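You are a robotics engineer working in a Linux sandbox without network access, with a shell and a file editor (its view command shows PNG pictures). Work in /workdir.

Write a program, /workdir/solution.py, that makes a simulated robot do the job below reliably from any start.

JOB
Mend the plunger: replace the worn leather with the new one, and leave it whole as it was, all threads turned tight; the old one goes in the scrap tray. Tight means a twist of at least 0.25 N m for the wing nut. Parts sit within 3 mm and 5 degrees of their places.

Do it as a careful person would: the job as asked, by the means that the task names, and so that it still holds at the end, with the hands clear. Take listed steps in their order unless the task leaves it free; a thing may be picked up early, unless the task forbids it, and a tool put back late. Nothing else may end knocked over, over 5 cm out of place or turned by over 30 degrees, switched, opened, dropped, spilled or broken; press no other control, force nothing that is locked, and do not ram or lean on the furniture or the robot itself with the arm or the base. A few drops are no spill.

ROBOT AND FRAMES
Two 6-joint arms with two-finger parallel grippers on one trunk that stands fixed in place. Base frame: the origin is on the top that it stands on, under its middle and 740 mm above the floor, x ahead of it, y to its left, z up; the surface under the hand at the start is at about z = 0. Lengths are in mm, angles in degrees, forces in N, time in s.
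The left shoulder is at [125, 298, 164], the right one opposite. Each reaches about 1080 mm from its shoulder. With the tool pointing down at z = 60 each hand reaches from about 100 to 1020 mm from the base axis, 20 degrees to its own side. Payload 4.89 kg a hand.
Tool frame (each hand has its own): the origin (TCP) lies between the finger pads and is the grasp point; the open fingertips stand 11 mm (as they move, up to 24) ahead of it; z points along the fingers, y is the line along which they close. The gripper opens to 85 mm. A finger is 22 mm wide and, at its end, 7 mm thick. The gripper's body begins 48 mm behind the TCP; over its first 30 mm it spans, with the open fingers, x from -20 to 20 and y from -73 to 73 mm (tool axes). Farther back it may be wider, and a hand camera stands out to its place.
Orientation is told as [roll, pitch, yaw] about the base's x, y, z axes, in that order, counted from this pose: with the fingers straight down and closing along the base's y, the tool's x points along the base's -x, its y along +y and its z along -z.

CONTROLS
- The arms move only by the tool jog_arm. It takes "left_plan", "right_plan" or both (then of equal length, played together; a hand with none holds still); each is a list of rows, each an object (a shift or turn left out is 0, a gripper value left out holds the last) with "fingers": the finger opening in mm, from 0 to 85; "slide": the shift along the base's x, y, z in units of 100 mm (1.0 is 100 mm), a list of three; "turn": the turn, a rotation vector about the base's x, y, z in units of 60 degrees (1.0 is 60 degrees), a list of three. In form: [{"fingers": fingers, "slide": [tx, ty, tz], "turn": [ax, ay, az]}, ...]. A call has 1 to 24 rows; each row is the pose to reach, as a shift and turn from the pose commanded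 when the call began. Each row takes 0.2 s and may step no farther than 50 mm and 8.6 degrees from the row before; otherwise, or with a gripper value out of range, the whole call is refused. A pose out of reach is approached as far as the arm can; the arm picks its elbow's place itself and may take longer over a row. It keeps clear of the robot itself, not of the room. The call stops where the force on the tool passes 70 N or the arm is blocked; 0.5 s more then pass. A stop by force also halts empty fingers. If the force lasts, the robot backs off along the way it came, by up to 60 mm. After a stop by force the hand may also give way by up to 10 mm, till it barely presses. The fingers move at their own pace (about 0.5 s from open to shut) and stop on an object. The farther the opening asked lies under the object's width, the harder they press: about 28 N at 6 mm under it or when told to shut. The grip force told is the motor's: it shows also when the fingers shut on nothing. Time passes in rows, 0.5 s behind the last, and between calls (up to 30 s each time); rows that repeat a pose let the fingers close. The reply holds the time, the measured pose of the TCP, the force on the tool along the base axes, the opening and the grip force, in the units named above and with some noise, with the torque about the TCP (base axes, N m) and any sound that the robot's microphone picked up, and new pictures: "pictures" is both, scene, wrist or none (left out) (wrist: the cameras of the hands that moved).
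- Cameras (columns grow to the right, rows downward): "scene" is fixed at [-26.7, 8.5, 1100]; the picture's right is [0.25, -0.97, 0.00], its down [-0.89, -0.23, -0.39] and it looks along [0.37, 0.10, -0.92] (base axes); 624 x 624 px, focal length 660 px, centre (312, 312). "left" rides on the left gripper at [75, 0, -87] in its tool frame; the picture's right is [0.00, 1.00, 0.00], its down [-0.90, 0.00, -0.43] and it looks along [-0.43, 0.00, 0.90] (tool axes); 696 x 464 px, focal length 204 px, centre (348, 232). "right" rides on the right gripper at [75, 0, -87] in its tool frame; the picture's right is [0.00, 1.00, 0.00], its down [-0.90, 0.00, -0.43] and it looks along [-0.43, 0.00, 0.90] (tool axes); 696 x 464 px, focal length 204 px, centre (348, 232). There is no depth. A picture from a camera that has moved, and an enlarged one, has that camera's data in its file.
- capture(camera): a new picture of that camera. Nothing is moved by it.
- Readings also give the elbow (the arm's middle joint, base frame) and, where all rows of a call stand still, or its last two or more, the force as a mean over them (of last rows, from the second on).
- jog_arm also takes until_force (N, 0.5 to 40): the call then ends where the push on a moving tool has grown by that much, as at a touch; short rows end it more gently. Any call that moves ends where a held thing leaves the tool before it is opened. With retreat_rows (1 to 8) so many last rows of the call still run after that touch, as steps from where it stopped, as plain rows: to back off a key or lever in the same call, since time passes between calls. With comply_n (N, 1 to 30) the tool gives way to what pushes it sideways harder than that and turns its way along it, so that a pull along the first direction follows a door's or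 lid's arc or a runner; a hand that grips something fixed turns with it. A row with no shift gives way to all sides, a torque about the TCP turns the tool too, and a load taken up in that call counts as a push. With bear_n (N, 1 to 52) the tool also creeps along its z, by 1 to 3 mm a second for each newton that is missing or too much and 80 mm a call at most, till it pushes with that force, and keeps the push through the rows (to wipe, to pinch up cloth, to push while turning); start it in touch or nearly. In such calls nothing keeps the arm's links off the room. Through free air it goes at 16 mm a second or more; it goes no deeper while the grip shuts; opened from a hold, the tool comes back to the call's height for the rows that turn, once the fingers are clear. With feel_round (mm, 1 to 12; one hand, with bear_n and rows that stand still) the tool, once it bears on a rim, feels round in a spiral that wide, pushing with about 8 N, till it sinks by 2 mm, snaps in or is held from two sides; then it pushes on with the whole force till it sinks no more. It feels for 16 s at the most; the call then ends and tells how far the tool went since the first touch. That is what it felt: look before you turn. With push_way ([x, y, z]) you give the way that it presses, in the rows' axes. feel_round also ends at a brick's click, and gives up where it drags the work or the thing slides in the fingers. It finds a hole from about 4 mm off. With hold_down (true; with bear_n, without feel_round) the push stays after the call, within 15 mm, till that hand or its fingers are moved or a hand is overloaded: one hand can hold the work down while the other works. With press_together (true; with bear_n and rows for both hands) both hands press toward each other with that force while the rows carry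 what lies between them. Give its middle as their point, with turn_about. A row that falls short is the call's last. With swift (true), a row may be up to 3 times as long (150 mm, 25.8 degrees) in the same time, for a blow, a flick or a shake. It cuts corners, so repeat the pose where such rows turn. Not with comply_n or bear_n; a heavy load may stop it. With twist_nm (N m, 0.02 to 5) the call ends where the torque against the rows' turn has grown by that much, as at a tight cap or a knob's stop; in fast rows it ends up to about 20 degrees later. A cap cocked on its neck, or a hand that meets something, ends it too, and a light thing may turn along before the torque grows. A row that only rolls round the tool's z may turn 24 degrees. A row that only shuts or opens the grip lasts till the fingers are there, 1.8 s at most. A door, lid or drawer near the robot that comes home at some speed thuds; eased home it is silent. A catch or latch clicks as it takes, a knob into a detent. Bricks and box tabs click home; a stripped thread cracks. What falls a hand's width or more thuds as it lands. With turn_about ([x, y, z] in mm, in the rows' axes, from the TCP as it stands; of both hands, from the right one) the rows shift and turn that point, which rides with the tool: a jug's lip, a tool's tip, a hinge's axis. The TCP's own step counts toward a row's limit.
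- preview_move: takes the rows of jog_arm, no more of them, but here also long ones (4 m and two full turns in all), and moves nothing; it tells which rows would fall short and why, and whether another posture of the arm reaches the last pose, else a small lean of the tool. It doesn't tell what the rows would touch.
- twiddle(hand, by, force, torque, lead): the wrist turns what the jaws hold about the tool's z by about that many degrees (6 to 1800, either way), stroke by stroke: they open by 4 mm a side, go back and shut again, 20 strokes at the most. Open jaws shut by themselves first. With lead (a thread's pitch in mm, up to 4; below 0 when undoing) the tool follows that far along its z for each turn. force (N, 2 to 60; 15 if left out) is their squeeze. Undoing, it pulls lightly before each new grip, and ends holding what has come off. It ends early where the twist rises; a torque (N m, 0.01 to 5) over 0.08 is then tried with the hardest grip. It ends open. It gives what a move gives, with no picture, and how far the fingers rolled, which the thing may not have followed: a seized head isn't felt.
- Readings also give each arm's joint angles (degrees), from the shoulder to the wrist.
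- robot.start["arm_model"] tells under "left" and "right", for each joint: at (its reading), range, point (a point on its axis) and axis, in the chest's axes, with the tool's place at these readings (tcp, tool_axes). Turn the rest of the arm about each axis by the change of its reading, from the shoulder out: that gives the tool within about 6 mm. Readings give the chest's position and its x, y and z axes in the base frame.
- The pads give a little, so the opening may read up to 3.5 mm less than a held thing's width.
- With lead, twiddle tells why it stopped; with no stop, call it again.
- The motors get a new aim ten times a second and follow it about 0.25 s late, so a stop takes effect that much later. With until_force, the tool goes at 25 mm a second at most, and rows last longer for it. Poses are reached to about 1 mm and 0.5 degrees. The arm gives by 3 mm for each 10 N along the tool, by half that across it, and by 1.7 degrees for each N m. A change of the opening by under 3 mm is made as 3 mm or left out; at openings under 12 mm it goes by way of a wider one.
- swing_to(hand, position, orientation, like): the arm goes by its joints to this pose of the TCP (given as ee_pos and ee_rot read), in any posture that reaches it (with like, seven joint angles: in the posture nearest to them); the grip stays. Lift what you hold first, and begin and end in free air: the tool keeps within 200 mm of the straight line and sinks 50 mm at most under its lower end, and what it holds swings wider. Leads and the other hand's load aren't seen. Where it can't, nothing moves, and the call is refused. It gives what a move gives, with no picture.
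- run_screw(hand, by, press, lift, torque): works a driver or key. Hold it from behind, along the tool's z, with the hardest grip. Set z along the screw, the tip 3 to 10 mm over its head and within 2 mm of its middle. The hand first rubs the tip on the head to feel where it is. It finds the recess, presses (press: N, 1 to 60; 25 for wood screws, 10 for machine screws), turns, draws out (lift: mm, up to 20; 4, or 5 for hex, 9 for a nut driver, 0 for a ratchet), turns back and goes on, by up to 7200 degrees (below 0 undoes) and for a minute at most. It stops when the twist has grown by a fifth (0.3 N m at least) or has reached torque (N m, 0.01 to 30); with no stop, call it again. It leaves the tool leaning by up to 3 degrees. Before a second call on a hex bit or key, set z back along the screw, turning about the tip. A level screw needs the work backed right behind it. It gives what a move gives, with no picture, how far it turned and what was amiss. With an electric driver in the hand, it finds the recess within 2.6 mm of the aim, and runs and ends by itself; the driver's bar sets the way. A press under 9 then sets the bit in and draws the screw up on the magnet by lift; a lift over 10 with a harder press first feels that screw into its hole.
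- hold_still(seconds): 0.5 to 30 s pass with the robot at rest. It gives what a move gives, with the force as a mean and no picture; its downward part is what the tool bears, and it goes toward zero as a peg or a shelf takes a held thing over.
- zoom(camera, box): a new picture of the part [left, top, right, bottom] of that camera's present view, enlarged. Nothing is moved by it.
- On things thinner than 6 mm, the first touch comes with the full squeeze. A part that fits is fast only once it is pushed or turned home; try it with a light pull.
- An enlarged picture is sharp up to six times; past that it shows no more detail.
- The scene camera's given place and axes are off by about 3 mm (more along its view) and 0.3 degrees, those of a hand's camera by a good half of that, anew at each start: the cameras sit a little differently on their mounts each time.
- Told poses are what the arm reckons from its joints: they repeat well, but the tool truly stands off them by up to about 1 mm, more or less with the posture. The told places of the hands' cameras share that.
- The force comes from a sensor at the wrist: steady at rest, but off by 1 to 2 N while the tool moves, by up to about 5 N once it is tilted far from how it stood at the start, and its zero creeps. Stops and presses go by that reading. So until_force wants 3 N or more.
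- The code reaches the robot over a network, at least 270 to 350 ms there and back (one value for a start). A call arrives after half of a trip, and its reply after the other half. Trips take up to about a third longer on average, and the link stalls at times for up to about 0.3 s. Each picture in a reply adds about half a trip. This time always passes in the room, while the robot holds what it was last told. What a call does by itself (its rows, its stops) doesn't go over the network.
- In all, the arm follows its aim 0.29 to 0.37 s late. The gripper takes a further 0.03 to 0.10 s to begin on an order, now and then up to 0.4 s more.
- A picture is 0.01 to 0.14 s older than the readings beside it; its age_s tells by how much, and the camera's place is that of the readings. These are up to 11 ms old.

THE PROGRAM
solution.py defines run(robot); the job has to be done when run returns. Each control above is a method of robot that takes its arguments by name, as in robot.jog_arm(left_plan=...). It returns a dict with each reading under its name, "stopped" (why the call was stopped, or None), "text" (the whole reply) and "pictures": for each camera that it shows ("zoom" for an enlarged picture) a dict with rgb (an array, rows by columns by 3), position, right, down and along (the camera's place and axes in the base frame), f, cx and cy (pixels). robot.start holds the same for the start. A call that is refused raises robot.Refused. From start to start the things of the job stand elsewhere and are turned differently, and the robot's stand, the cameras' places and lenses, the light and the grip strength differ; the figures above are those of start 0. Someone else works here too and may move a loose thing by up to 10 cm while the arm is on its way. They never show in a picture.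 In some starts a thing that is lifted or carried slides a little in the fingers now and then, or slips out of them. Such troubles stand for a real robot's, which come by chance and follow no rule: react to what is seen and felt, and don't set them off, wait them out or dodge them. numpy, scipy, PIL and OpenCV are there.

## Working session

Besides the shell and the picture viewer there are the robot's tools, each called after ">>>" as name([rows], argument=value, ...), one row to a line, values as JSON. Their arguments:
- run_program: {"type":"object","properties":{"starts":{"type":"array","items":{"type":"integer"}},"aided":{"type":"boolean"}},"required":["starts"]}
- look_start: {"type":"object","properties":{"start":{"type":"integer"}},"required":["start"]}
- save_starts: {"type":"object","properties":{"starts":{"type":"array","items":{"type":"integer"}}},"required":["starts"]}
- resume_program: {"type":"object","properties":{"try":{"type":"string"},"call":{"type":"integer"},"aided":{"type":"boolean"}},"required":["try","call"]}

Start 0 reads:
time: 0.0
left_ee_pos: [549.7, 530.3, 354.2]
left_ee_rot: [0.0, 0.0, 0.1]
left_ft_force: [0.1, -0.2, 0.1]
left_torque: [0.03, 0.01, -0.01]
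left_finger_gap: 85.3
left_gripper_force: 0.0
left_joint angles: [-28.2, -1.1, 0.0, 90.1, 89.0, 90.0, -28.1]
left_elbow: [56.0, 410.0, 588.9]
right_ee_pos: [555.6, -76.0, 339.1]
right_ee_rot: [0.1, 0.0, 0.0]
right_ft_force: [0.3, 0.0, -0.1]
right_torque: [0.0, 0.04, 0.0]
right_finger_gap: 85.3
right_gripper_force: 0.0
right_joint angles: [21.9, 13.0, 0.0, 76.6, 89.7, 90.0, 21.9]
right_elbow: [146.0, -378.0, 578.0]
chest position: [0.1, -0.1, 164.0]
chest axes: [[1.0, 0.0, 0.0], [0.0, 1.0, 0.0], [0.0, 0.0, 1.0]]
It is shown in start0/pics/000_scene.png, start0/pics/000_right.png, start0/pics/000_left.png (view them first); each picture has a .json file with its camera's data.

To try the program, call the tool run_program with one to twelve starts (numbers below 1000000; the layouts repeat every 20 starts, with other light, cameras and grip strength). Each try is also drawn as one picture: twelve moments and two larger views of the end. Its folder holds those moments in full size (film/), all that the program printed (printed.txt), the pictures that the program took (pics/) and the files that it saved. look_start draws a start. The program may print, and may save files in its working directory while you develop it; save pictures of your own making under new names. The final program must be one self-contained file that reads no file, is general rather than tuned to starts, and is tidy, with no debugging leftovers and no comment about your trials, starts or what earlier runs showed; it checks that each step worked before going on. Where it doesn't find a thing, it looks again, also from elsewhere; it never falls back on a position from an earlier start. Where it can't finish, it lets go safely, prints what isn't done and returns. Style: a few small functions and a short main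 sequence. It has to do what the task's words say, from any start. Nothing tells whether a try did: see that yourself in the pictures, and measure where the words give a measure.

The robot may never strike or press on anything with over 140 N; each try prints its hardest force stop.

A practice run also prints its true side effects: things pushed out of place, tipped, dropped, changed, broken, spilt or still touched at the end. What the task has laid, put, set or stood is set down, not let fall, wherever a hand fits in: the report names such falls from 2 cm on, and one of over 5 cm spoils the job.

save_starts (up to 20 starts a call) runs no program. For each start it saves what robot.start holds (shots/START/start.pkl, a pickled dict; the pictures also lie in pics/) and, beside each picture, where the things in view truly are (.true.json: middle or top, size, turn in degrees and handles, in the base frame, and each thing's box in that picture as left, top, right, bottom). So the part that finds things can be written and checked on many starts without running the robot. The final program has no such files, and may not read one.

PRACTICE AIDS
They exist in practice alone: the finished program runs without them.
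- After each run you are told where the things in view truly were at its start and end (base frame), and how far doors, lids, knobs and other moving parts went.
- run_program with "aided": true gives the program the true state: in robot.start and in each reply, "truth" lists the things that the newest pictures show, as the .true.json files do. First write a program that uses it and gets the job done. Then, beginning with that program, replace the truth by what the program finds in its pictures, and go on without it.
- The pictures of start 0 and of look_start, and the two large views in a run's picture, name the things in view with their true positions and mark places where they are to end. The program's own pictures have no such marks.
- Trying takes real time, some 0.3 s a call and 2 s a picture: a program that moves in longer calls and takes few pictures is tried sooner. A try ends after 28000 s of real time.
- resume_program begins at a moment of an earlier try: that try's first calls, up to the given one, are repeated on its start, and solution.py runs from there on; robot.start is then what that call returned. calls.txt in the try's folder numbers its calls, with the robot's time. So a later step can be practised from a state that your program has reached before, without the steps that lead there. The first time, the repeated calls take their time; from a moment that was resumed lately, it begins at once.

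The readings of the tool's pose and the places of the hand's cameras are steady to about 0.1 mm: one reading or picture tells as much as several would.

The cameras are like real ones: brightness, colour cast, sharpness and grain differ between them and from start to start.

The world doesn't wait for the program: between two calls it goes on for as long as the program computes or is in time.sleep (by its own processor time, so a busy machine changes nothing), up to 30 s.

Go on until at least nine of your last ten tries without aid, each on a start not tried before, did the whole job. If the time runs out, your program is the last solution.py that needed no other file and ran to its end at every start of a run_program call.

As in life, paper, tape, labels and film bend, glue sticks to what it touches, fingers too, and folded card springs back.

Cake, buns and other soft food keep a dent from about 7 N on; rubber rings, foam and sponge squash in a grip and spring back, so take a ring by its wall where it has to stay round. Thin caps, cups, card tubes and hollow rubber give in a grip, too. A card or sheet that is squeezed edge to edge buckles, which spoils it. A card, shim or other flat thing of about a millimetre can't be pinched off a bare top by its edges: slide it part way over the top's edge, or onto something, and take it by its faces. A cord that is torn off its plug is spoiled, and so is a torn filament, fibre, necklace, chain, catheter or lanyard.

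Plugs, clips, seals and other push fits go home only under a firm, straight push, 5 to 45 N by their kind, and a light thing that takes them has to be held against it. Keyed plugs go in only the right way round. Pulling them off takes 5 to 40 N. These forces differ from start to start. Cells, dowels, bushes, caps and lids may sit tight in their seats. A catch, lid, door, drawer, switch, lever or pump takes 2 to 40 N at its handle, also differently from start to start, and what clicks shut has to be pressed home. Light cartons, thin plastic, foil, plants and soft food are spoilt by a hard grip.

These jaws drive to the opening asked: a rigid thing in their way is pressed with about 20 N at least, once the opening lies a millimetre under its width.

```bash
cd /workdir; ls -laR . | head -60; cat start0/pics/*.json; nproc; free -g; python3 -c "import numpy, scipy, cv2, PIL, sys; print(sys.version, numpy.__version__, scipy.__version__, cv2.__version__, PIL.__version__)"
```

```text
.:
total 16
drwxr-xr-x  4 agent agent 4096 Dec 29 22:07 .
drwxr-xr-x 22 root  root  4096 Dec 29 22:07 ..
drwxr-xr-x  2 agent agent 4096 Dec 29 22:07 pics
drwxr-xr-x  3 agent agent 4096 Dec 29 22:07 start0

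./pics:
total 8
drwxr-xr-x 2 agent agent 4096 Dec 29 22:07 .
drwxr-xr-x 4 agent agent 4096 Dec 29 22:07 ..

./start0:
total 12
drwxr-xr-x 3 agent agent 4096 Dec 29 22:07 .
drwxr-xr-x 4 agent agent 4096 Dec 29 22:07 ..
drwxr-xr-x 2 agent agent 4096 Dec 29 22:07 pics

./start0/pics:
total 1176
drwxr-xr-x 2 agent agent   4096 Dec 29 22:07 .
drwxr-xr-x 3 agent agent   4096 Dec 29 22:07 ..
-rw-r--r-- 1 agent agent    190 Jan  1  1970 000_left.json
-rw-r--r-- 1 agent agent 326538 Jan  1  1970 000_left.png
-rw-r--r-- 1 agent agent    191 Jan  1  1970 000_right.json
-rw-r--r-- 1 agent agent 351475 Jan  1  1970 000_right.png
-rw-r--r-- 1 agent agent    194 Jan  1  1970 000_scene.json
-rw-r--r-- 1 agent agent 500237 Jan  1  1970 000_scene.png
{"position": [475.1, 530.2, 441.0], "right": [-0.0017, 1.0, 0.0004], "down": [0.9018, 0.0014, 0.4321], "along": [0.4321, 0.001, -0.9018], "f": 204.1, "cx": 348.0, "cy": 232.0, "age_s": 0.09}{"position": [479.8, -77.1, 426.2], "right": [-0.001, 1.0, 0.0009], "down": [0.9015, 0.0005, 0.4326], "along": [0.4326, 0.0012, -0.9015], "f": 204.1, "cx": 348.0, "cy": 232.0, "age_s": 0.085}{"position": [-26.7, 8.5, 1100.0], "right": [0.2507, -0.9681, 0.0], "down": [-0.8932, -0.2313, -0.3857], "along": [0.3734, 0.0967, -0.9226], "f": 659.5, "cx": 312.0, "cy": 312.0, "age_s": 0.091}2
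               total        used        free      shared  buff/cache   available
Mem:               3           0           3           0           0           3
Swap:              0           0           0
3.13.15 (main, Aug  5 2026, 12:25:43) [GCC 15.3.0] 2.3.5 1.16.1 4.12.0 12.3.0
```

View /workdir/start0/pics/000_scene.png

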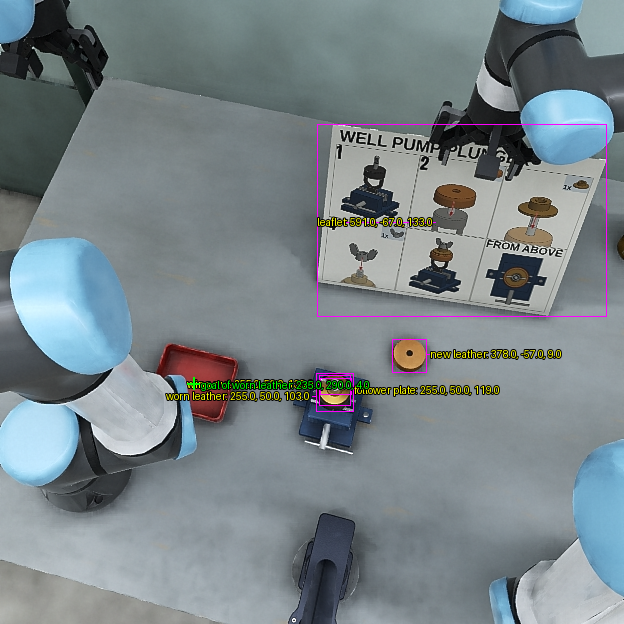

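View /workdir/start0/pics/000_right.png

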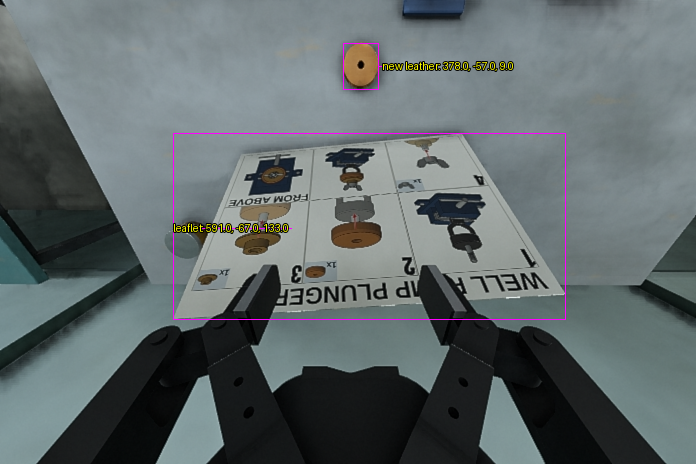

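View /workdir/start0/pics/000_left.png

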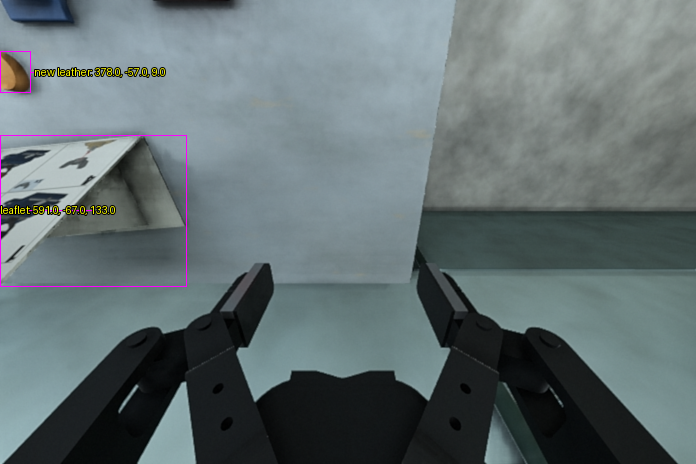

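>>> save_starts(starts=[0,1,2,3,4,5,6,7,8,9,10,11,12,13,14,15,16,17,18,19])

```text
shots/0: start.pkl, pics/000_scene.true.json, pics/000_right.true.json, pics/000_left.true.json
shots/1: start.pkl, pics/000_scene.true.json, pics/000_right.true.json, pics/000_left.true.json
shots/2: start.pkl, pics/000_scene.true.json, pics/000_right.true.json, pics/000_left.true.json
shots/3: start.pkl, pics/000_scene.true.json, pics/000_right.true.json, pics/000_left.true.json
shots/4: start.pkl, pics/000_scene.true.json, pics/000_right.true.json, pics/000_left.true.json
shots/5: start.pkl, pics/000_scene.true.json, pics/000_right.true.json, pics/000_left.true.json
shots/6: start.pkl, pics/000_scene.true.json, pics/000_right.true.json, pics/000_left.true.json
shots/7: start.pkl, pics/000_scene.true.json, pics/000_right.true.json, pics/000_left.true.json
shots/8: start.pkl, pics/000_scene.true.json, pics/000_right.true.json, pics/000_left.true.json
shots/9: start.pkl, pics/000_scene.true.json, pics/000_right.true.json, pics/000_left.true.json
shots/10: start.pkl, pics/000_scene.true.json, pics/000_right.true.json, pics/000_left.true.json
shots/11: start.pkl, pics/000_scene.true.json, pics/000_right.true.json, pics/000_left.true.json
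shots/12: start.pkl, pics/000_scene.true.json, pics/000_right.true.json, pics/000_left.true.json
shots/13: start.pkl, pics/000_scene.true.json, pics/000_right.true.json, pics/000_left.true.json
shots/14: start.pkl, pics/000_scene.true.json, pics/000_right.true.json, pics/000_left.true.json
shots/15: start.pkl, pics/000_scene.true.json, pics/000_right.true.json, pics/000_left.true.json
shots/16: start.pkl, pics/000_scene.true.json, pics/000_right.true.json, pics/000_left.true.json
shots/17: start.pkl, pics/000_scene.true.json, pics/000_right.true.json, pics/000_left.true.json
shots/18: start.pkl, pics/000_scene.true.json, pics/000_right.true.json, pics/000_left.true.json
shots/19: start.pkl, pics/000_scene.true.json, pics/000_right.true.json, pics/000_left.true.json
```

```bash
cd /workdir; ls shots/0 shots/0/pics; cat shots/0/pics/000_scene.true.json; echo; python3 -c "
import pickle
d=pickle.load(open('shots/0/start.pkl','rb'))
for k,v in d.items():
    if k=='pictures':
        for c,p in v.items(): print(c,{a:(b if a!='rgb' else b.shape) for a,b in p.items()})
    else: print(repr(k),repr(v))
"
python3 - <<'E'
import json,pickle
for s in range(20):
    t=json.load(open(f'/workdir/shots/{s}/pics/000_scene.true.json'))
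    d=pickle.load(open(f'/workdir/shots/{s}/start.pkl','rb'))
    print(s, d['left_ee_pos'], d['right_ee_pos'], d['pictures']['scene']['position'], d['pictures']['scene']['f'], d['pictures']['left']['f'])
    print('   ',t)
E
```

```text
shots/0:
pics
start.pkl

shots/0/pics:
000_left.json
000_left.png
000_left.true.json
000_right.json
000_right.png
000_right.true.json
000_scene.json
000_scene.png
000_scene.true.json
{"time_s": 0.0, "things": [{"name": "new leather", "centre": [378.0, -57.0, 9.0], "size": [58.0, 58.0, 18.0], "yaw": -79.0, "tilt": 0, "foot_top_z": [0.0, 18.0], "box": [392, 339, 426, 372]}, {"name": "follower plate", "centre": [255.0, 50.0, 119.0], "size": [47.0, 47.0, 15.0], "yaw": -90.0, "tilt": 0, "foot_top_z": [111.0, 126.0], "box": [319, 375, 350, 405]}, {"name": "wing nut", "centre": [255.0, 50.0, 138.0], "size": [47.0, 21.0, 24.0], "yaw": -90.0, "tilt": 0, "foot_top_z": [126.0, 150.0], "box": [320, 378, 351, 394]}, {"name": "worn leather", "centre": [255.0, 50.0, 103.0], "size": [58.0, 58.0, 18.0], "yaw": -90.0, "tilt": 0, "foot_top_z": [94.0, 112.0], "box": [316, 373, 353, 411]}, {"name": "scrap", "top": [235.0, 290.0, 4.0], "size": [124.0, 104.0], "yaw": -90.0}, {"name": "leaflet", "centre": [591.0, -67.0, 133.0], "size": [420.0, 193.0, 265.0], "yaw": -85.0, "tilt": 0, "foot_top_z": [0.0, 265.0], "box": [317, 124, 606, 316]}]}
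'stopped' None
'text' 'time: 0.0\nleft_ee_pos: [549.7, 530.3, 354.2]\nleft_ee_rot: [0.0, 0.0, 0.1]\nleft_ft_force: [0.1, -0.2, 0.1]\nleft_torque: [0.03, 0.01, -0.01]\nleft_finger_gap: 85.3\nleft_gripper_force: 0.0\nleft_joint angles: [-28.2, -1.1, 0.0, 90.1, 89.0, 90.0, -28.1]\nleft_elbow: [56.0, 410.0, 588.9]\nright_ee_pos: [555.6, -76.0, 339.1]\nright_ee_rot: [0.1, 0.0, 0.0]\nright_ft_force: [0.3, 0.0, -0.1]\nright_torque: [0.0, 0.04, 0.0]\nright_finger_gap: 85.3\nright_gripper_force: 0.0\nright_joint angles: [21.9, 13.0, 0.0, 76.6, 89.7, 90.0, 21.9]\nright_elbow: [146.0, -378.0, 578.0]\nchest position: [0.1, -0.1, 164.0]\nchest axes: [[1.0, 0.0, 0.0], [0.0, 1.0, 0.0], [0.0, 0.0, 1.0]]'
'time' 0.0
'left_ee_pos' [549.7, 530.3, 354.2]
'left_ee_rot' [0.0, 0.0, 0.1]
'left_ft_force' [0.1, -0.2, 0.1]
'left_torque' [0.03, 0.01, -0.01]
'left_finger_gap' 85.3
'left_gripper_force' 0.0
'left_joint angles' [-28.2, -1.1, 0.0, 90.1, 89.0, 90.0, -28.1]
'left_elbow' [56.0, 410.0, 588.9]
'right_ee_pos' [555.6, -76.0, 339.1]
'right_ee_rot' [0.1, 0.0, 0.0]
'right_ft_force' [0.3, 0.0, -0.1]
'right_torque' [0.0, 0.04, 0.0]
'right_finger_gap' 85.3
'right_gripper_force' 0.0
'right_joint angles' [21.9, 13.0, 0.0, 76.6, 89.7, 90.0, 21.9]
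'right_elbow' [146.0, -378.0, 578.0]
'chest position' [0.1, -0.1, 164.0]
'chest axes' [[1.0, 0.0, 0.0], [0.0, 1.0, 0.0], [0.0, 0.0, 1.0]]
scene {'position': array([ -26.7,    8.5, 1100. ]), 'right': array([ 0.2507, -0.9681,  0.    ]), 'down': array([-0.8932, -0.2313, -0.3857]), 'along': array([ 0.3734,  0.0967, -0.9226]), 'f': 659.5, 'cx': 312.0, 'cy': 312.0, 'age_s': 0.091, 'rgb': (624, 624, 3)}
right {'position': array([479.8, -77.1, 426.2]), 'right': array([-1.e-03,  1.e+00,  9.e-04]), 'down': array([9.015e-01, 5.000e-04, 4.326e-01]), 'along': array([ 0.4326,  0.0012, -0.9015]), 'f': 204.1, 'cx': 348.0, 'cy': 232.0, 'age_s': 0.085, 'rgb': (464, 696, 3)}
left {'position': array([475.1, 530.2, 441. ]), 'right': array([-1.7e-03,  1.0e+00,  4.0e-04]), 'down': array([0.9018, 0.0014, 0.4321]), 'along': array([ 0.4321,  0.001 , -0.9018]), 'f': 204.1, 'cx': 348.0, 'cy': 232.0, 'age_s': 0.09, 'rgb': (464, 696, 3)}
'arm_model' {'left': {'at': [-28.15, -1.11, 0.01, 90.08, 88.99, 90.01, -28.07], 'range': [[-170.0, 170.0], [-95.0, 112.0], [0.0, 0.0], [2.0, 164.0], [-66.0, 273.0], [-170.0, 170.0], [-175.0, 175.0]], 'point': [[60.0, 420.0, 0.0], [125.1, 298.3, 0.0], [125.1, 298.3, 0.0], [56.0, 409.9, 425.0], [401.6, 594.9, 432.0], [461.5, 482.9, 432.0], [549.7, 530.1, 332.0]], 'axis': [[0.0, 0.0, -1.0], [-0.4718, 0.8817, 0.0], [0.0, 0.0, 0.0], [-0.4718, 0.8817, 0.0], [0.4718, -0.8817, 0.0], [0.8817, 0.4718, 0.0004], [-0.0003, -0.0004, 1.0]], 'slides': [False, False, False, False, False, False, False], 'tcp': [549.8, 530.2, 190.0], 'tool_axes': [[-1.0, -0.0015, -0.0003], [-0.0015, 1.0, 0.0004], [0.0003, 0.0004, -1.0]]}, 'right': {'at': [21.92, 13.03, 0.0, 76.55, 89.65, 89.96, 21.89], 'range': [[-170.0, 170.0], [-95.0, 112.0], [0.0, 0.0], [2.0, 164.0], [-66.0, 273.0], [-170.0, 170.0],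 [-175.0, 175.0]], 'point': [[60.0, -420.0, 0.0], [8.5, -292.0, 0.0], [8.5, -292.0, 0.0], [146.3, -377.7, 414.1], [509.9, -231.4, 416.9], [462.5, -113.6, 416.9], [555.4, -76.1, 317.0]], 'axis': [[0.0, 0.0, 1.0], [-0.3733, 0.9277, 0.0], [0.0, 0.0, 0.0], [-0.3733, 0.9277, 0.0], [0.3733, -0.9277, 0.0], [-0.9277, -0.3733, -0.0011], [0.0008, 0.001, -1.0]], 'slides': [False, False, False, False, False, False, False], 'tcp': [555.5, -76.0, 175.0], 'tool_axes': [[-1.0, -0.0005, -0.0008], [-0.0005, 1.0, 0.001], [0.0008, 0.001, -1.0]]}}
0 [549.7, 530.3, 354.2] [555.6, -76.0, 339.1] [ -26.7    8.5 1100. ] 659.5 204.1
    {'time_s': 0.0, 'things': [{'name': 'new leather', 'centre': [378.0, -57.0, 9.0], 'size': [58.0, 58.0, 18.0], 'yaw': -79.0, 'tilt': 0, 'foot_top_z': [0.0, 18.0], 'box': [392, 339, 426, 372]}, {'name': 'follower plate', 'centre': [255.0, 50.0, 119.0], 'size': [47.0, 47.0, 15.0], 'yaw': -90.0, 'tilt': 0, 'foot_top_z': [111.0, 126.0], 'box': [319, 375, 350, 405]}, {'name': 'wing nut', 'centre': [255.0, 50.0, 138.0], 'size': [47.0, 21.0, 24.0], 'yaw': -90.0, 'tilt': 0, 'foot_top_z': [126.0, 150.0], 'box': [320, 378, 351, 394]}, {'name': 'worn leather', 'centre': [255.0, 50.0, 103.0], 'size': [58.0, 58.0, 18.0], 'yaw': -90.0, 'tilt': 0, 'foot_top_z': [94.0, 112.0], 'box': [316, 373, 353, 411]}, {'name': 'scrap', 'top': [235.0, 290.0, 4.0], 'size': [124.0, 104.0], 'yaw': -90.0}, {'name': 'leaflet', 'centre': [591.0, -67.0, 133.0], 'size': [420.0, 193.0, 265.0], 'yaw': -85.0, 'tilt': 0, 'foot_top_z': [0.0, 265.0], 'box': [317, 124, 606, 316]}]}
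1 [516.4, 219.2, 348.7] [567.6, -228.1, 372.9] [ -79.9  -51.3 1040.1] 649.2 204.1
    {'time_s': 0.0, 'things': [{'name': 'new leather', 'centre': [165.0, -63.0, 9.0], 'size': [58.0, 58.0, 18.0], 'yaw': 172.0, 'tilt': 0, 'foot_top_z': [0.0, 18.0], 'box': [323, 395, 359, 432]}, {'name': 'follower plate', 'centre': [305.0, -50.0, 119.0], 'size': [47.0, 47.0, 15.0], 'yaw': -90.0, 'tilt': 0, 'foot_top_z': [111.0, 126.0], 'box': [335, 293, 366, 322]}, {'name': 'wing nut', 'centre': [305.0, -50.0, 138.0], 'size': [47.0, 21.0, 24.0], 'yaw': -90.0, 'tilt': 0, 'foot_top_z': [126.0, 150.0], 'box': [336, 294, 368, 310]}, {'name': 'worn leather', 'centre': [305.0, -50.0, 103.0], 'size': [58.0, 58.0, 18.0], 'yaw': -90.0, 'tilt': 0, 'foot_top_z': [94.0, 112.0], 'box': [331, 292, 369, 329]}, {'name': 'scrap', 'top': [285.0, 190.0, 4.0], 'size': [124.0, 104.0], 'yaw': -90.0}, {'name': 'leaflet', 'centre': [545.0, -35.0, 133.0], 'size': [420.0, 193.0, 265.0], 'yaw': -102.0, 'tilt': 0, 'foot_top_z': [0.0, 265.0], 'box': [232, 46, 522, 292]}, {'name': 'scrap tray', 'centre': [285.0, 190.0, 14.0], 'size': [130.0, 110.0, 28.0], 'yaw': -90.0, 'tilt': 0, 'foot_top_z': [0.0, 28.0], 'box': [158, 279, 248, 355]}]}
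2 [475.0, 297.7, 329.4] [455.7, -132.7, 407.3] [  -9.3   32.4 1055.1] 685.5 204.1
    {'time_s': 0.0, 'things': [{'name': 'new leather', 'centre': [321.0, -54.0, 9.0], 'size': [58.0, 58.0, 18.0], 'yaw': 50.0, 'tilt': 0, 'foot_top_z': [0.0, 18.0], 'box': [354, 272, 391, 309]}, {'name': 'follower plate', 'centre': [205.0, 0.0, 119.0], 'size': [47.0, 47.0, 15.0], 'yaw': -90.0, 'tilt': 0, 'foot_top_z': [111.0, 126.0], 'box': [324, 329, 357, 363]}, {'name': 'wing nut', 'centre': [205.0, 0.0, 138.0], 'size': [47.0, 21.0, 24.0], 'yaw': -90.0, 'tilt': 0, 'foot_top_z': [126.0, 150.0], 'box': [324, 335, 359, 351]}, {'name': 'worn leather', 'centre': [205.0, 0.0, 103.0], 'size': [58.0, 58.0, 18.0], 'yaw': -90.0, 'tilt': 0, 'foot_top_z': [94.0, 112.0], 'box': [320, 327, 361, 369]}, {'name': 'scrap', 'top': [185.0, 240.0, 4.0], 'size': [124.0, 104.0], 'yaw': -90.0}, {'name': 'leaflet', 'centre': [540.0, -28.0, 133.0], 'size': [420.0, 193.0, 265.0], 'yaw': -77.0, 'tilt': 0, 'foot_top_z': [0.0, 265.0], 'box': [204, 22, 503, 243]}, {'name': 'scrap tray', 'centre': [185.0, 240.0, 14.0], 'size': [130.0, 110.0, 28.0], 'yaw': -90.0, 'tilt': 0, 'foot_top_z': [0.0, 28.0], 'box': [134, 332, 226, 407]}]}
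3 [543.8, 137.5, 346.7] [460.0, -321.5, 365.6] [  -3.8  -90.  1008.7] 618.3 204.1
    {'time_s': 0.0, 'things': [{'name': 'new leather', 'centre': [193.0, -94.0, 9.0], 'size': [58.0, 58.0, 18.0], 'yaw': 21.0, 'tilt': 0, 'foot_top_z': [0.0, 18.0], 'box': [315, 389, 351, 426]}, {'name': 'follower plate', 'centre': [305.0, -100.0, 119.0], 'size': [47.0, 47.0, 15.0], 'yaw': -90.0, 'tilt': 0, 'foot_top_z': [111.0, 126.0], 'box': [335, 308, 365, 338]}, {'name': 'wing nut', 'centre': [305.0, -100.0, 138.0], 'size': [47.0, 21.0, 24.0], 'yaw': -90.0, 'tilt': 0, 'foot_top_z': [126.0, 150.0], 'box': [335, 311, 367, 327]}, {'name': 'worn leather', 'centre': [305.0, -100.0, 103.0], 'size': [58.0, 58.0, 18.0], 'yaw': -90.0, 'tilt': 0, 'foot_top_z': [94.0, 112.0], 'box': [331, 307, 368, 345]}, {'name': 'scrap', 'top': [285.0, 140.0, 4.0], 'size': [124.0, 104.0], 'yaw': -90.0}, {'name': 'leaflet', 'centre': [620.0, -103.0, 133.0], 'size': [420.0, 193.0, 265.0], 'yaw': -107.0, 'tilt': 0, 'foot_top_z': [0.0, 265.0], 'box': [248, 14, 522, 272]}, {'name': 'scrap tray', 'centre': [285.0, 140.0, 14.0], 'size': [130.0, 110.0, 28.0], 'yaw': -90.0, 'tilt': 0, 'foot_top_z': [0.0, 28.0], 'box': [159, 294, 248, 369]}]}
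4 [561.0, 16.8, 371.1] [445.0, -402.1, 395.6] [107.9 660.7 509.6] 555.4 204.1
    {'time_s': 0.0, 'things': [{'name': 'new leather', 'centre': [154.0, -163.0, 9.0], 'size': [58.0, 58.0, 18.0], 'yaw': 83.0, 'tilt': 0, 'foot_top_z': [0.0, 18.0], 'box': [358, 369, 393, 395]}, {'name': 'follower plate', 'centre': [305.0, -150.0, 119.0], 'size': [47.0, 47.0, 15.0], 'yaw': -90.0, 'tilt': 0, 'foot_top_z': [111.0, 126.0], 'box': [272, 313, 301, 329]}, {'name': 'wing nut', 'centre': [305.0, -150.0, 138.0], 'size': [47.0, 21.0, 24.0], 'yaw': -90.0, 'tilt': 0, 'foot_top_z': [126.0, 150.0], 'box': [280, 296, 293, 317]}, {'name': 'worn leather', 'centre': [305.0, -150.0, 103.0], 'size': [58.0, 58.0, 18.0], 'yaw': -90.0, 'tilt': 0, 'foot_top_z': [94.0, 112.0], 'box': [269, 319, 304, 340]}, {'name': 'scrap', 'top': [285.0, 90.0, 4.0], 'size': [124.0, 104.0], 'yaw': -90.0}, {'name': 'leaflet', 'centre': [557.0, -146.0, 133.0], 'size': [420.0, 193.0, 265.0], 'yaw': -107.0, 'tilt': 0, 'foot_top_z': [0.0, 265.0], 'box': [0, 196, 260, 448]}]}
5 [560.0, 31.3, 331.1] [402.4, -508.8, 359.7] [ 1.600e+01 -2.000e-01  1.081e+03] 494.4 204.1
    {'time_s': 0.0, 'things': [{'name': 'new leather', 'centre': [135.0, -258.0, 9.0], 'size': [58.0, 58.0, 18.0], 'yaw': -35.0, 'tilt': 0, 'foot_top_z': [0.0, 18.0], 'box': [350, 304, 377, 328]}, {'name': 'follower plate', 'centre': [205.0, -100.0, 119.0], 'size': [47.0, 47.0, 15.0], 'yaw': -90.0, 'tilt': 0, 'foot_top_z': [111.0, 126.0], 'box': [275, 316, 299, 340]}, {'name': 'wing nut', 'centre': [205.0, -100.0, 138.0], 'size': [47.0, 21.0, 24.0], 'yaw': -90.0, 'tilt': 0, 'foot_top_z': [126.0, 150.0], 'box': [277, 316, 296, 333]}, {'name': 'worn leather', 'centre': [205.0, -100.0, 103.0], 'size': [58.0, 58.0, 18.0], 'yaw': -90.0, 'tilt': 0, 'foot_top_z': [94.0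, 112.0], 'box': [273, 315, 302, 344]}, {'name': 'scrap', 'top': [185.0, 140.0, 4.0], 'size': [124.0, 104.0], 'yaw': -90.0}, {'name': 'leaflet', 'centre': [504.0, -230.0, 133.0], 'size': [420.0, 193.0, 265.0], 'yaw': -100.0, 'tilt': 0, 'foot_top_z': [0.0, 265.0], 'box': [115, 76, 345, 287]}, {'name': 'grease tin', 'centre': [640.0, -580.0, 25.0], 'size': [70.0, 70.0, 50.0], 'yaw': -90.0, 'tilt': 0, 'foot_top_z': [0.0, 50.0], 'box': [305, 64, 334, 101]}]}
6 [472.9, 36.4, 391.3] [508.2, -545.1, 401.2] [-180.8 -144.6 1134.3] 641.9 204.1
    {'time_s': 0.0, 'things': [{'name': 'new leather', 'centre': [97.0, -191.0, 9.0], 'size': [58.0, 58.0, 18.0], 'yaw': -126.0, 'tilt': 0, 'foot_top_z': [0.0, 18.0], 'box': [309, 396, 342, 429]}, {'name': 'follower plate', 'centre': [205.0, -100.0, 119.0], 'size': [47.0, 47.0, 15.0], 'yaw': -90.0, 'tilt': 0, 'foot_top_z': [111.0, 126.0], 'box': [255, 324, 283, 350]}, {'name': 'wing nut', 'centre': [205.0, -100.0, 138.0], 'size': [47.0, 21.0, 24.0], 'yaw': -90.0, 'tilt': 0, 'foot_top_z': [126.0, 150.0], 'box': [254, 326, 282, 340]}, {'name': 'worn leather', 'centre': [205.0, -100.0, 103.0], 'size': [58.0, 58.0, 18.0], 'yaw': -90.0, 'tilt': 0, 'foot_top_z': [94.0, 112.0], 'box': [253, 323, 287, 357]}, {'name': 'scrap', 'top': [185.0, 140.0, 4.0], 'size': [124.0, 104.0], 'yaw': -90.0}, {'name': 'leaflet', 'centre': [447.0, 11.0, 133.0], 'size': [420.0, 193.0, 265.0], 'yaw': -98.0, 'tilt': 0, 'foot_top_z': [0.0, 265.0], 'box': [72, 131, 323, 298]}, {'name': 'grease tin', 'centre': [640.0, -580.0, 25.0], 'size': [70.0, 70.0, 50.0], 'yaw': -90.0, 'tilt': 0, 'foot_top_z': [0.0, 50.0], 'box': [476, 127, 515, 168]}]}
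7 [544.1, 136.7, 337.5] [474.5, -299.7, 391.3] [ -40.6  -13.  1107.5] 612.7 204.1
    {'time_s': 0.0, 'things': [{'name': 'new leather', 'centre': [63.0, -152.0, 9.0], 'size': [58.0, 58.0, 18.0], 'yaw': -51.0, 'tilt': 0, 'foot_top_z': [0.0, 18.0], 'box': [360, 392, 393, 425]}, {'name': 'follower plate', 'centre': [305.0, -100.0, 119.0], 'size': [47.0, 47.0, 15.0], 'yaw': -90.0, 'tilt': 0, 'foot_top_z': [111.0, 126.0], 'box': [309, 255, 336, 282]}, {'name': 'wing nut', 'centre': [305.0, -100.0, 138.0], 'size': [47.0, 21.0, 24.0], 'yaw': -90.0, 'tilt': 0, 'foot_top_z': [126.0, 150.0], 'box': [309, 258, 337, 272]}, {'name': 'worn leather', 'centre': [305.0, -100.0, 103.0], 'size': [58.0, 58.0, 18.0], 'yaw': -90.0, 'tilt': 0, 'foot_top_z': [94.0, 112.0], 'box': [306, 254, 339, 288]}, {'name': 'scrap', 'top': [285.0, 140.0, 4.0], 'size': [124.0, 104.0], 'yaw': -90.0}, {'name': 'leaflet', 'centre': [595.0, -107.0, 133.0], 'size': [420.0, 193.0, 265.0], 'yaw': -74.0, 'tilt': 0, 'foot_top_z': [0.0, 265.0], 'box': [160, 0, 411, 236]}, {'name': 'scrap tray', 'centre': [285.0, 140.0, 14.0], 'size': [130.0, 110.0, 28.0], 'yaw': -90.0, 'tilt': 0, 'foot_top_z': [0.0, 28.0], 'box': [157, 284, 236, 355]}]}
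8 [491.1, 453.4, 351.5] [381.2, -76.4, 434.5] [-190.7 -129.3 1372.9] 782.9 204.1
    {'time_s': 0.0, 'things': [{'name': 'new leather', 'centre': [160.0, -139.0, 9.0], 'size': [58.0, 58.0, 18.0], 'yaw': 8.0, 'tilt': 0, 'foot_top_z': [0.0, 18.0], 'box': [402, 450, 436, 484]}, {'name': 'follower plate', 'centre': [255.0, 50.0, 119.0], 'size': [47.0, 47.0, 15.0], 'yaw': -90.0, 'tilt': 0, 'foot_top_z': [111.0, 126.0], 'box': [347, 334, 374, 361]}, {'name': 'wing nut', 'centre': [255.0, 50.0, 138.0], 'size': [47.0, 21.0, 24.0], 'yaw': -90.0, 'tilt': 0, 'foot_top_z': [126.0, 150.0], 'box': [349, 332, 374, 350]}, {'name': 'worn leather', 'centre': [255.0, 50.0, 103.0], 'size': [58.0, 58.0, 18.0], 'yaw': -90.0, 'tilt': 0, 'foot_top_z': [94.0, 112.0], 'box': [343, 333, 377, 367]}, {'name': 'scrap', 'top': [235.0, 290.0, 4.0], 'size': [124.0, 104.0], 'yaw': -90.0}, {'name': 'leaflet', 'centre': [529.0, 56.0, 133.0], 'size': [420.0, 193.0, 265.0], 'yaw': -102.0, 'tilt': 0, 'foot_top_z': [0.0, 265.0], 'box': [318, 92, 548, 360]}]}
9 [560.2, 25.4, 337.3] [455.8, -411.2, 403.8] [  -77.3 -1003.4   936. ] 857.2 204.1
    {'time_s': 0.0, 'things': [{'name': 'new leather', 'centre': [291.0, -221.0, 9.0], 'size': [58.0, 58.0, 18.0], 'yaw': -139.0, 'tilt': 0, 'foot_top_z': [0.0, 18.0], 'box': [258, 412, 297, 448]}, {'name': 'follower plate', 'centre': [255.0, -100.0, 119.0], 'size': [47.0, 47.0, 15.0], 'yaw': -90.0, 'tilt': 0, 'foot_top_z': [111.0, 126.0], 'box': [200, 324, 232, 346]}, {'name': 'wing nut', 'centre': [255.0, -100.0, 138.0], 'size': [47.0, 21.0, 24.0], 'yaw': -90.0, 'tilt': 0, 'foot_top_z': [126.0, 150.0], 'box': [207, 307, 223, 332]}, {'name': 'worn leather', 'centre': [255.0, -100.0, 103.0], 'size': [58.0, 58.0, 18.0], 'yaw': -90.0, 'tilt': 0, 'foot_top_z': [94.0, 112.0], 'box':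 [197, 327, 237, 358]}, {'name': 'scrap', 'top': [235.0, 140.0, 4.0], 'size': [124.0, 104.0], 'yaw': -90.0}, {'name': 'leaflet', 'centre': [587.0, -57.0, 133.0], 'size': [420.0, 193.0, 265.0], 'yaw': -81.0, 'tilt': 0, 'foot_top_z': [0.0, 265.0], 'box': [272, 149, 519, 401]}]}
10 [468.2, 401.6, 372.1] [474.4, -5.8, 416.0] [ -20.5   -5.5 1028.7] 565.8 204.1
    {'time_s': 0.0, 'things': [{'name': 'new leather', 'centre': [179.0, -77.0, 9.0], 'size': [58.0, 58.0, 18.0], 'yaw': 18.0, 'tilt': 0, 'foot_top_z': [0.0, 18.0], 'box': [368, 401, 401, 434]}, {'name': 'follower plate', 'centre': [255.0, 50.0, 119.0], 'size': [47.0, 47.0, 15.0], 'yaw': -90.0, 'tilt': 0, 'foot_top_z': [111.0, 126.0], 'box': [317, 326, 345, 354]}, {'name': 'wing nut', 'centre': [255.0, 50.0, 138.0], 'size': [47.0, 21.0, 24.0], 'yaw': -90.0, 'tilt': 0, 'foot_top_z': [126.0, 150.0], 'box': [318, 328, 346, 344]}, {'name': 'worn leather', 'centre': [255.0, 50.0, 103.0], 'size': [58.0, 58.0, 18.0], 'yaw': -90.0, 'tilt': 0, 'foot_top_z': [94.0, 112.0], 'box': [314, 325, 348, 360]}, {'name': 'scrap', 'top': [235.0, 290.0, 4.0], 'size': [124.0, 104.0], 'yaw': -90.0}, {'name': 'leaflet', 'centre': [541.0, 53.0, 133.0], 'size': [420.0, 193.0, 265.0], 'yaw': -99.0, 'tilt': 0, 'foot_top_z': [0.0, 265.0], 'box': [258, 75, 525, 312]}, {'name': 'scrap tray', 'centre': [235.0, 290.0, 14.0], 'size': [130.0, 110.0, 28.0], 'yaw': -90.0, 'tilt': 0, 'foot_top_z': [0.0, 28.0], 'box': [161, 289, 247, 364]}]}
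11 [471.1, 57.7, 420.2] [515.8, -364.7, 410.2] [   4.4  -94.6 1074. ] 657.3 204.1
    {'time_s': 0.0, 'things': [{'name': 'new leather', 'centre': [226.0, -227.0, 9.0], 'size': [58.0, 58.0, 18.0], 'yaw': -35.0, 'tilt': 0, 'foot_top_z': [0.0, 18.0], 'box': [367, 361, 402, 397]}, {'name': 'follower plate', 'centre': [305.0, -100.0, 119.0], 'size': [47.0, 47.0, 15.0], 'yaw': -90.0, 'tilt': 0, 'foot_top_z': [111.0, 126.0], 'box': [289, 305, 319, 334]}, {'name': 'wing nut', 'centre': [305.0, -100.0, 138.0], 'size': [47.0, 21.0, 24.0], 'yaw': -90.0, 'tilt': 0, 'foot_top_z': [126.0, 150.0], 'box': [288, 309, 320, 323]}, {'name': 'worn leather', 'centre': [305.0, -100.0, 103.0], 'size': [58.0, 58.0, 18.0], 'yaw': -90.0, 'tilt': 0, 'foot_top_z': [94.0, 112.0], 'box': [285, 303, 323, 341]}, {'name': 'scrap', 'top': [285.0, 140.0, 4.0], 'size': [124.0, 104.0], 'yaw': -90.0}, {'name': 'leaflet', 'centre': [526.0, -76.0, 133.0], 'size': [420.0, 193.0, 265.0], 'yaw': -87.0, 'tilt': 0, 'foot_top_z': [0.0, 265.0], 'box': [130, 92, 416, 283]}]}
12 [596.2, 268.5, 354.3] [536.5, -164.9, 340.0] [ 214.6 -711.   656.2] 671.8 204.1
    {'time_s': 0.0, 'things': [{'name': 'new leather', 'centre': [313.0, -206.0, 9.0], 'size': [58.0, 58.0, 18.0], 'yaw': -174.0, 'tilt': 0, 'foot_top_z': [0.0, 18.0], 'box': [311, 499, 360, 547]}, {'name': 'follower plate', 'centre': [305.0, 0.0, 119.0], 'size': [47.0, 47.0, 15.0], 'yaw': -90.0, 'tilt': 0, 'foot_top_z': [111.0, 126.0], 'box': [288, 333, 323, 357]}, {'name': 'wing nut', 'centre': [305.0, 0.0, 138.0], 'size': [47.0, 21.0, 24.0], 'yaw': -90.0, 'tilt': 0, 'foot_top_z': [126.0, 150.0], 'box': [298, 313, 314, 341]}, {'name': 'worn leather', 'centre': [305.0, 0.0, 103.0], 'size': [58.0, 58.0, 18.0], 'yaw': -90.0, 'tilt': 0, 'foot_top_z': [94.0, 112.0], 'box':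 [284, 338, 327, 370]}, {'name': 'scrap', 'top': [285.0, 240.0, 4.0], 'size': [124.0, 104.0], 'yaw': -90.0}, {'name': 'leaflet', 'centre': [537.0, -111.0, 133.0], 'size': [420.0, 193.0, 265.0], 'yaw': -78.0, 'tilt': 0, 'foot_top_z': [0.0, 265.0], 'box': [360, 196, 624, 610]}]}
13 [509.0, 235.5, 342.3] [513.0, -282.7, 342.1] [ 101.  -740.5  695.6] 517.2 204.1
    {'time_s': 0.0, 'things': [{'name': 'new leather', 'centre': [144.0, -223.0, 9.0], 'size': [58.0, 58.0, 18.0], 'yaw': 84.0, 'tilt': 0, 'foot_top_z': [0.0, 18.0], 'box': [258, 417, 292, 452]}, {'name': 'follower plate', 'centre': [155.0, 0.0, 119.0], 'size': [47.0, 47.0, 15.0], 'yaw': -90.0, 'tilt': 0, 'foot_top_z': [111.0, 126.0], 'box': [245, 289, 271, 306]}, {'name': 'wing nut', 'centre': [155.0, 0.0, 138.0], 'size': [47.0, 21.0, 24.0], 'yaw': -90.0, 'tilt': 0, 'foot_top_z': [126.0, 150.0], 'box': [251, 274, 263, 295]}, {'name': 'worn leather', 'centre': [155.0, 0.0, 103.0], 'size': [58.0, 58.0, 18.0], 'yaw': -90.0, 'tilt': 0, 'foot_top_z': [94.0, 112.0], 'box': [242, 292, 274, 316]}, {'name': 'scrap', 'top': [135.0, 240.0, 4.0], 'size': [124.0, 104.0], 'yaw': -90.0}, {'name': 'leaflet', 'centre': [418.0, 123.0, 133.0], 'size': [420.0, 193.0, 265.0], 'yaw': -71.0, 'tilt': 0, 'foot_top_z': [0.0, 265.0], 'box': [289, 158, 487, 362]}, {'name': 'grease tin', 'centre': [590.0, -480.0, 25.0], 'size': [70.0, 70.0, 50.0], 'yaw': -90.0, 'tilt': 0, 'foot_top_z': [0.0, 50.0], 'box': [594, 489, 624, 554]}]}
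14 [463.8, 104.2, 361.5] [553.3, -340.5, 368.7] [ -79.   -81.5 1015.8] 684.2 204.1
    {'time_s': 0.0, 'things': [{'name': 'new leather', 'centre': [222.0, -186.0, 9.0], 'size': [58.0, 58.0, 18.0], 'yaw': -121.0, 'tilt': 0, 'foot_top_z': [0.0, 18.0], 'box': [355, 391, 393, 430]}, {'name': 'follower plate', 'centre': [305.0, -100.0, 119.0], 'size': [47.0, 47.0, 15.0], 'yaw': -90.0, 'tilt': 0, 'foot_top_z': [111.0, 126.0], 'box': [300, 318, 333, 349]}, {'name': 'wing nut', 'centre': [305.0, -100.0, 138.0], 'size': [47.0, 21.0, 24.0], 'yaw': -90.0, 'tilt': 0, 'foot_top_z': [126.0, 150.0], 'box': [300, 321, 334, 337]}, {'name': 'worn leather', 'centre': [305.0, -100.0, 103.0], 'size': [58.0, 58.0, 18.0], 'yaw': -90.0, 'tilt': 0, 'foot_top_z': [94.0, 112.0], 'box': [297, 317, 337, 357]}, {'name': 'scrap', 'top': [285.0, 140.0, 4.0], 'size': [124.0, 104.0], 'yaw': -90.0}, {'name': 'leaflet', 'centre': [563.0, -186.0, 133.0], 'size': [420.0, 193.0, 265.0], 'yaw': -73.0, 'tilt': 0, 'foot_top_z': [0.0, 265.0], 'box': [219, 55, 498, 301]}, {'name': 'scrap tray', 'centre': [285.0, 140.0, 14.0], 'size': [130.0, 110.0, 28.0], 'yaw': -90.0, 'tilt': 0, 'foot_top_z': [0.0, 28.0], 'box': [114, 336, 206, 410]}]}
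15 [560.7, 21.6, 371.3] [510.0, -346.7, 382.7] [  19.   -95.3 1030.2] 624.5 204.1
    {'time_s': 0.0, 'things': [{'name': 'new leather', 'centre': [282.0, -234.0, 9.0], 'size': [58.0, 58.0, 18.0], 'yaw': -107.0, 'tilt': 0, 'foot_top_z': [0.0, 18.0], 'box': [366, 345, 401, 380]}, {'name': 'follower plate', 'centre': [255.0, -100.0, 119.0], 'size': [47.0, 47.0, 15.0], 'yaw': -90.0, 'tilt': 0, 'foot_top_z': [111.0, 126.0], 'box': [289, 350, 321, 380]}, {'name': 'wing nut', 'centre': [255.0, -100.0, 138.0], 'size': [47.0, 21.0, 24.0], 'yaw': -90.0, 'tilt': 0, 'foot_top_z': [126.0, 150.0], 'box': [289, 355, 321, 369]}, {'name': 'worn leather', 'centre': [255.0, -100.0, 103.0], 'size': [58.0, 58.0, 18.0], 'yaw': -90.0, 'tilt': 0, 'foot_top_z': [94.0, 112.0], 'box': [286, 348, 324, 386]}, {'name': 'scrap', 'top': [235.0, 140.0, 4.0], 'size': [124.0, 104.0], 'yaw': -90.0}, {'name': 'leaflet', 'centre': [539.0, -44.0, 133.0], 'size': [420.0, 193.0, 265.0], 'yaw': -83.0, 'tilt': 0, 'foot_top_z': [0.0, 265.0], 'box': [110, 96, 397, 294]}]}
16 [476.2, 297.5, 368.1] [543.7, -138.4, 343.9] [  -5.9   92.1 1044.6] 589.5 204.1
    {'time_s': 0.0, 'things': [{'name': 'new leather', 'centre': [148.0, -38.0, 9.0], 'size': [58.0, 58.0, 18.0], 'yaw': -30.0, 'tilt': 0, 'foot_top_z': [0.0, 18.0], 'box': [374, 376, 408, 410]}, {'name': 'follower plate', 'centre': [255.0, 0.0, 119.0], 'size': [47.0, 47.0, 15.0], 'yaw': -90.0, 'tilt': 0, 'foot_top_z': [111.0, 126.0], 'box': [359, 304, 388, 332]}, {'name': 'wing nut', 'centre': [255.0, 0.0, 138.0], 'size': [47.0, 21.0, 24.0], 'yaw': -90.0, 'tilt': 0, 'foot_top_z': [126.0, 150.0], 'box': [361, 309, 391, 322]}, {'name': 'worn leather', 'centre': [255.0, 0.0, 103.0], 'size': [58.0, 58.0, 18.0], 'yaw': -90.0, 'tilt': 0, 'foot_top_z': [94.0, 112.0], 'box':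 [355, 303, 391, 338]}, {'name': 'scrap', 'top': [235.0, 240.0, 4.0], 'size': [124.0, 104.0], 'yaw': -90.0}, {'name': 'leaflet', 'centre': [558.0, 6.0, 133.0], 'size': [420.0, 193.0, 265.0], 'yaw': -76.0, 'tilt': 0, 'foot_top_z': [0.0, 265.0], 'box': [233, 50, 492, 252]}, {'name': 'scrap tray', 'centre': [235.0, 240.0, 14.0], 'size': [130.0, 110.0, 28.0], 'yaw': -90.0, 'tilt': 0, 'foot_top_z': [0.0, 28.0], 'box': [196, 312, 272, 375]}]}
17 [515.4, 222.3, 338.4] [513.3, -282.2, 338.4] [-104.3   -5.1  838.2] 321.7 204.1
    {'time_s': 0.0, 'things': [{'name': 'new leather', 'centre': [103.0, -200.0, 9.0], 'size': [58.0, 58.0, 18.0], 'yaw': 142.0, 'tilt': 0, 'foot_top_z': [0.0, 18.0], 'box': [364, 335, 387, 357]}, {'name': 'follower plate', 'centre': [205.0, 0.0, 119.0], 'size': [47.0, 47.0, 15.0], 'yaw': -90.0, 'tilt': 0, 'foot_top_z': [111.0, 126.0], 'box': [286, 292, 306, 310]}, {'name': 'wing nut', 'centre': [205.0, 0.0, 138.0], 'size': [47.0, 21.0, 24.0], 'yaw': -90.0, 'tilt': 0, 'foot_top_z': [126.0, 150.0], 'box': [285, 293, 305, 303]}, {'name': 'worn leather', 'centre': [205.0, 0.0, 103.0], 'size': [58.0, 58.0, 18.0], 'yaw': -90.0, 'tilt': 0, 'foot_top_z': [94.0, 112.0], 'box': [284, 291, 308, 315]}, {'name': 'scrap', 'top': [185.0, 240.0, 4.0], 'size': [124.0, 104.0], 'yaw': -90.0}, {'name': 'leaflet', 'centre': [416.0, 72.0, 133.0], 'size': [420.0, 193.0, 265.0], 'yaw': -75.0, 'tilt': 0, 'foot_top_z': [0.0, 265.0], 'box': [156, 149, 346, 303]}, {'name': 'grease tin', 'centre': [640.0, -480.0, 25.0], 'size': [70.0, 70.0, 50.0], 'yaw': -90.0, 'tilt': 0, 'foot_top_z': [0.0, 50.0], 'box': [422, 162, 449, 190]}]}
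18 [549.2, 230.8, 375.3] [504.7, -324.3, 359.3] [ -72.3 -129.2 1016.7] 625.5 204.1
    {'time_s': 0.0, 'things': [{'name': 'new leather', 'centre': [251.0, -188.0, 9.0], 'size': [58.0, 58.0, 18.0], 'yaw': 124.0, 'tilt': 0, 'foot_top_z': [0.0, 18.0], 'box': [374, 390, 410, 426]}, {'name': 'follower plate', 'centre': [255.0, -50.0, 119.0], 'size': [47.0, 47.0, 15.0], 'yaw': -90.0, 'tilt': 0, 'foot_top_z': [111.0, 126.0], 'box': [296, 350, 327, 380]}, {'name': 'wing nut', 'centre': [255.0, -50.0, 138.0], 'size': [47.0, 21.0, 24.0], 'yaw': -90.0, 'tilt': 0, 'foot_top_z': [126.0, 150.0], 'box': [296, 352, 327, 368]}, {'name': 'worn leather', 'centre': [255.0, -50.0, 103.0], 'size': [58.0, 58.0, 18.0], 'yaw': -90.0, 'tilt': 0, 'foot_top_z': [94.0, 112.0], 'box': [293, 349, 330, 387]}, {'name': 'scrap', 'top': [235.0, 190.0, 4.0], 'size': [124.0, 104.0], 'yaw': -90.0}, {'name': 'leaflet', 'centre': [444.0, 81.0, 133.0], 'size': [420.0, 193.0, 265.0], 'yaw': -88.0, 'tilt': 0, 'foot_top_z': [0.0, 265.0], 'box': [129, 140, 402, 345]}, {'name': 'grease tin', 'centre': [690.0, -530.0, 25.0], 'size': [70.0, 70.0, 50.0], 'yaw': -90.0, 'tilt': 0, 'foot_top_z': [0.0, 50.0], 'box': [590, 202, 624, 247]}]}
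19 [459.2, 119.1, 420.1] [556.5, -358.8, 416.0] [-387.6  466.6 1165.5] 857.2 204.1
    {'time_s': 0.0, 'things': [{'name': 'new leather', 'centre': [315.0, -100.0, 9.0], 'size': [58.0, 58.0, 18.0], 'yaw': -170.0, 'tilt': 0, 'foot_top_z': [0.0, 18.0], 'box': [280, 376, 314, 408]}, {'name': 'follower plate', 'centre': [205.0, -100.0, 119.0], 'size': [47.0, 47.0, 15.0], 'yaw': -90.0, 'tilt': 0, 'foot_top_z': [111.0, 126.0], 'box': [326, 381, 356, 406]}, {'name': 'wing nut', 'centre': [205.0, -100.0, 138.0], 'size': [47.0, 21.0, 24.0], 'yaw': -90.0, 'tilt': 0, 'foot_top_z': [126.0, 150.0], 'box': [329, 370, 354, 393]}, {'name': 'worn leather', 'centre': [205.0, -100.0, 103.0], 'size': [58.0, 58.0, 18.0], 'yaw': -90.0, 'tilt': 0, 'foot_top_z': [94.0, 112.0], 'box': [322, 381, 360, 416]}, {'name': 'scrap', 'top': [185.0, 140.0, 4.0], 'size': [124.0, 104.0], 'yaw': -90.0}, {'name': 'leaflet', 'centre': [505.0, -86.0, 133.0], 'size': [420.0, 193.0, 265.0], 'yaw': -80.0, 'tilt': 0, 'foot_top_z': [0.0, 265.0], 'box': [87, 151, 339, 388]}]}
```

```bash
cd /workdir; python3 - <<'E'
from PIL import Image, ImageDraw
import pickle
for k in range(0,20,6):
    W=Image.new('RGB',(624*3,624*2))
    for i,s in enumerate(range(k,min(k+6,20))):
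        d=pickle.load(open(f'shots/{s}/start.pkl','rb'))
        im=Image.fromarray(d['pictures']['scene']['rgb'])
        ImageDraw.Draw(im).text((5,5),str(s),fill=(255,255,0))
        W.paste(im,((i%3)*624,(i//3)*624))
    W.save(f'pics/sheet{k}.png')
E
```

```text
(no output)
```

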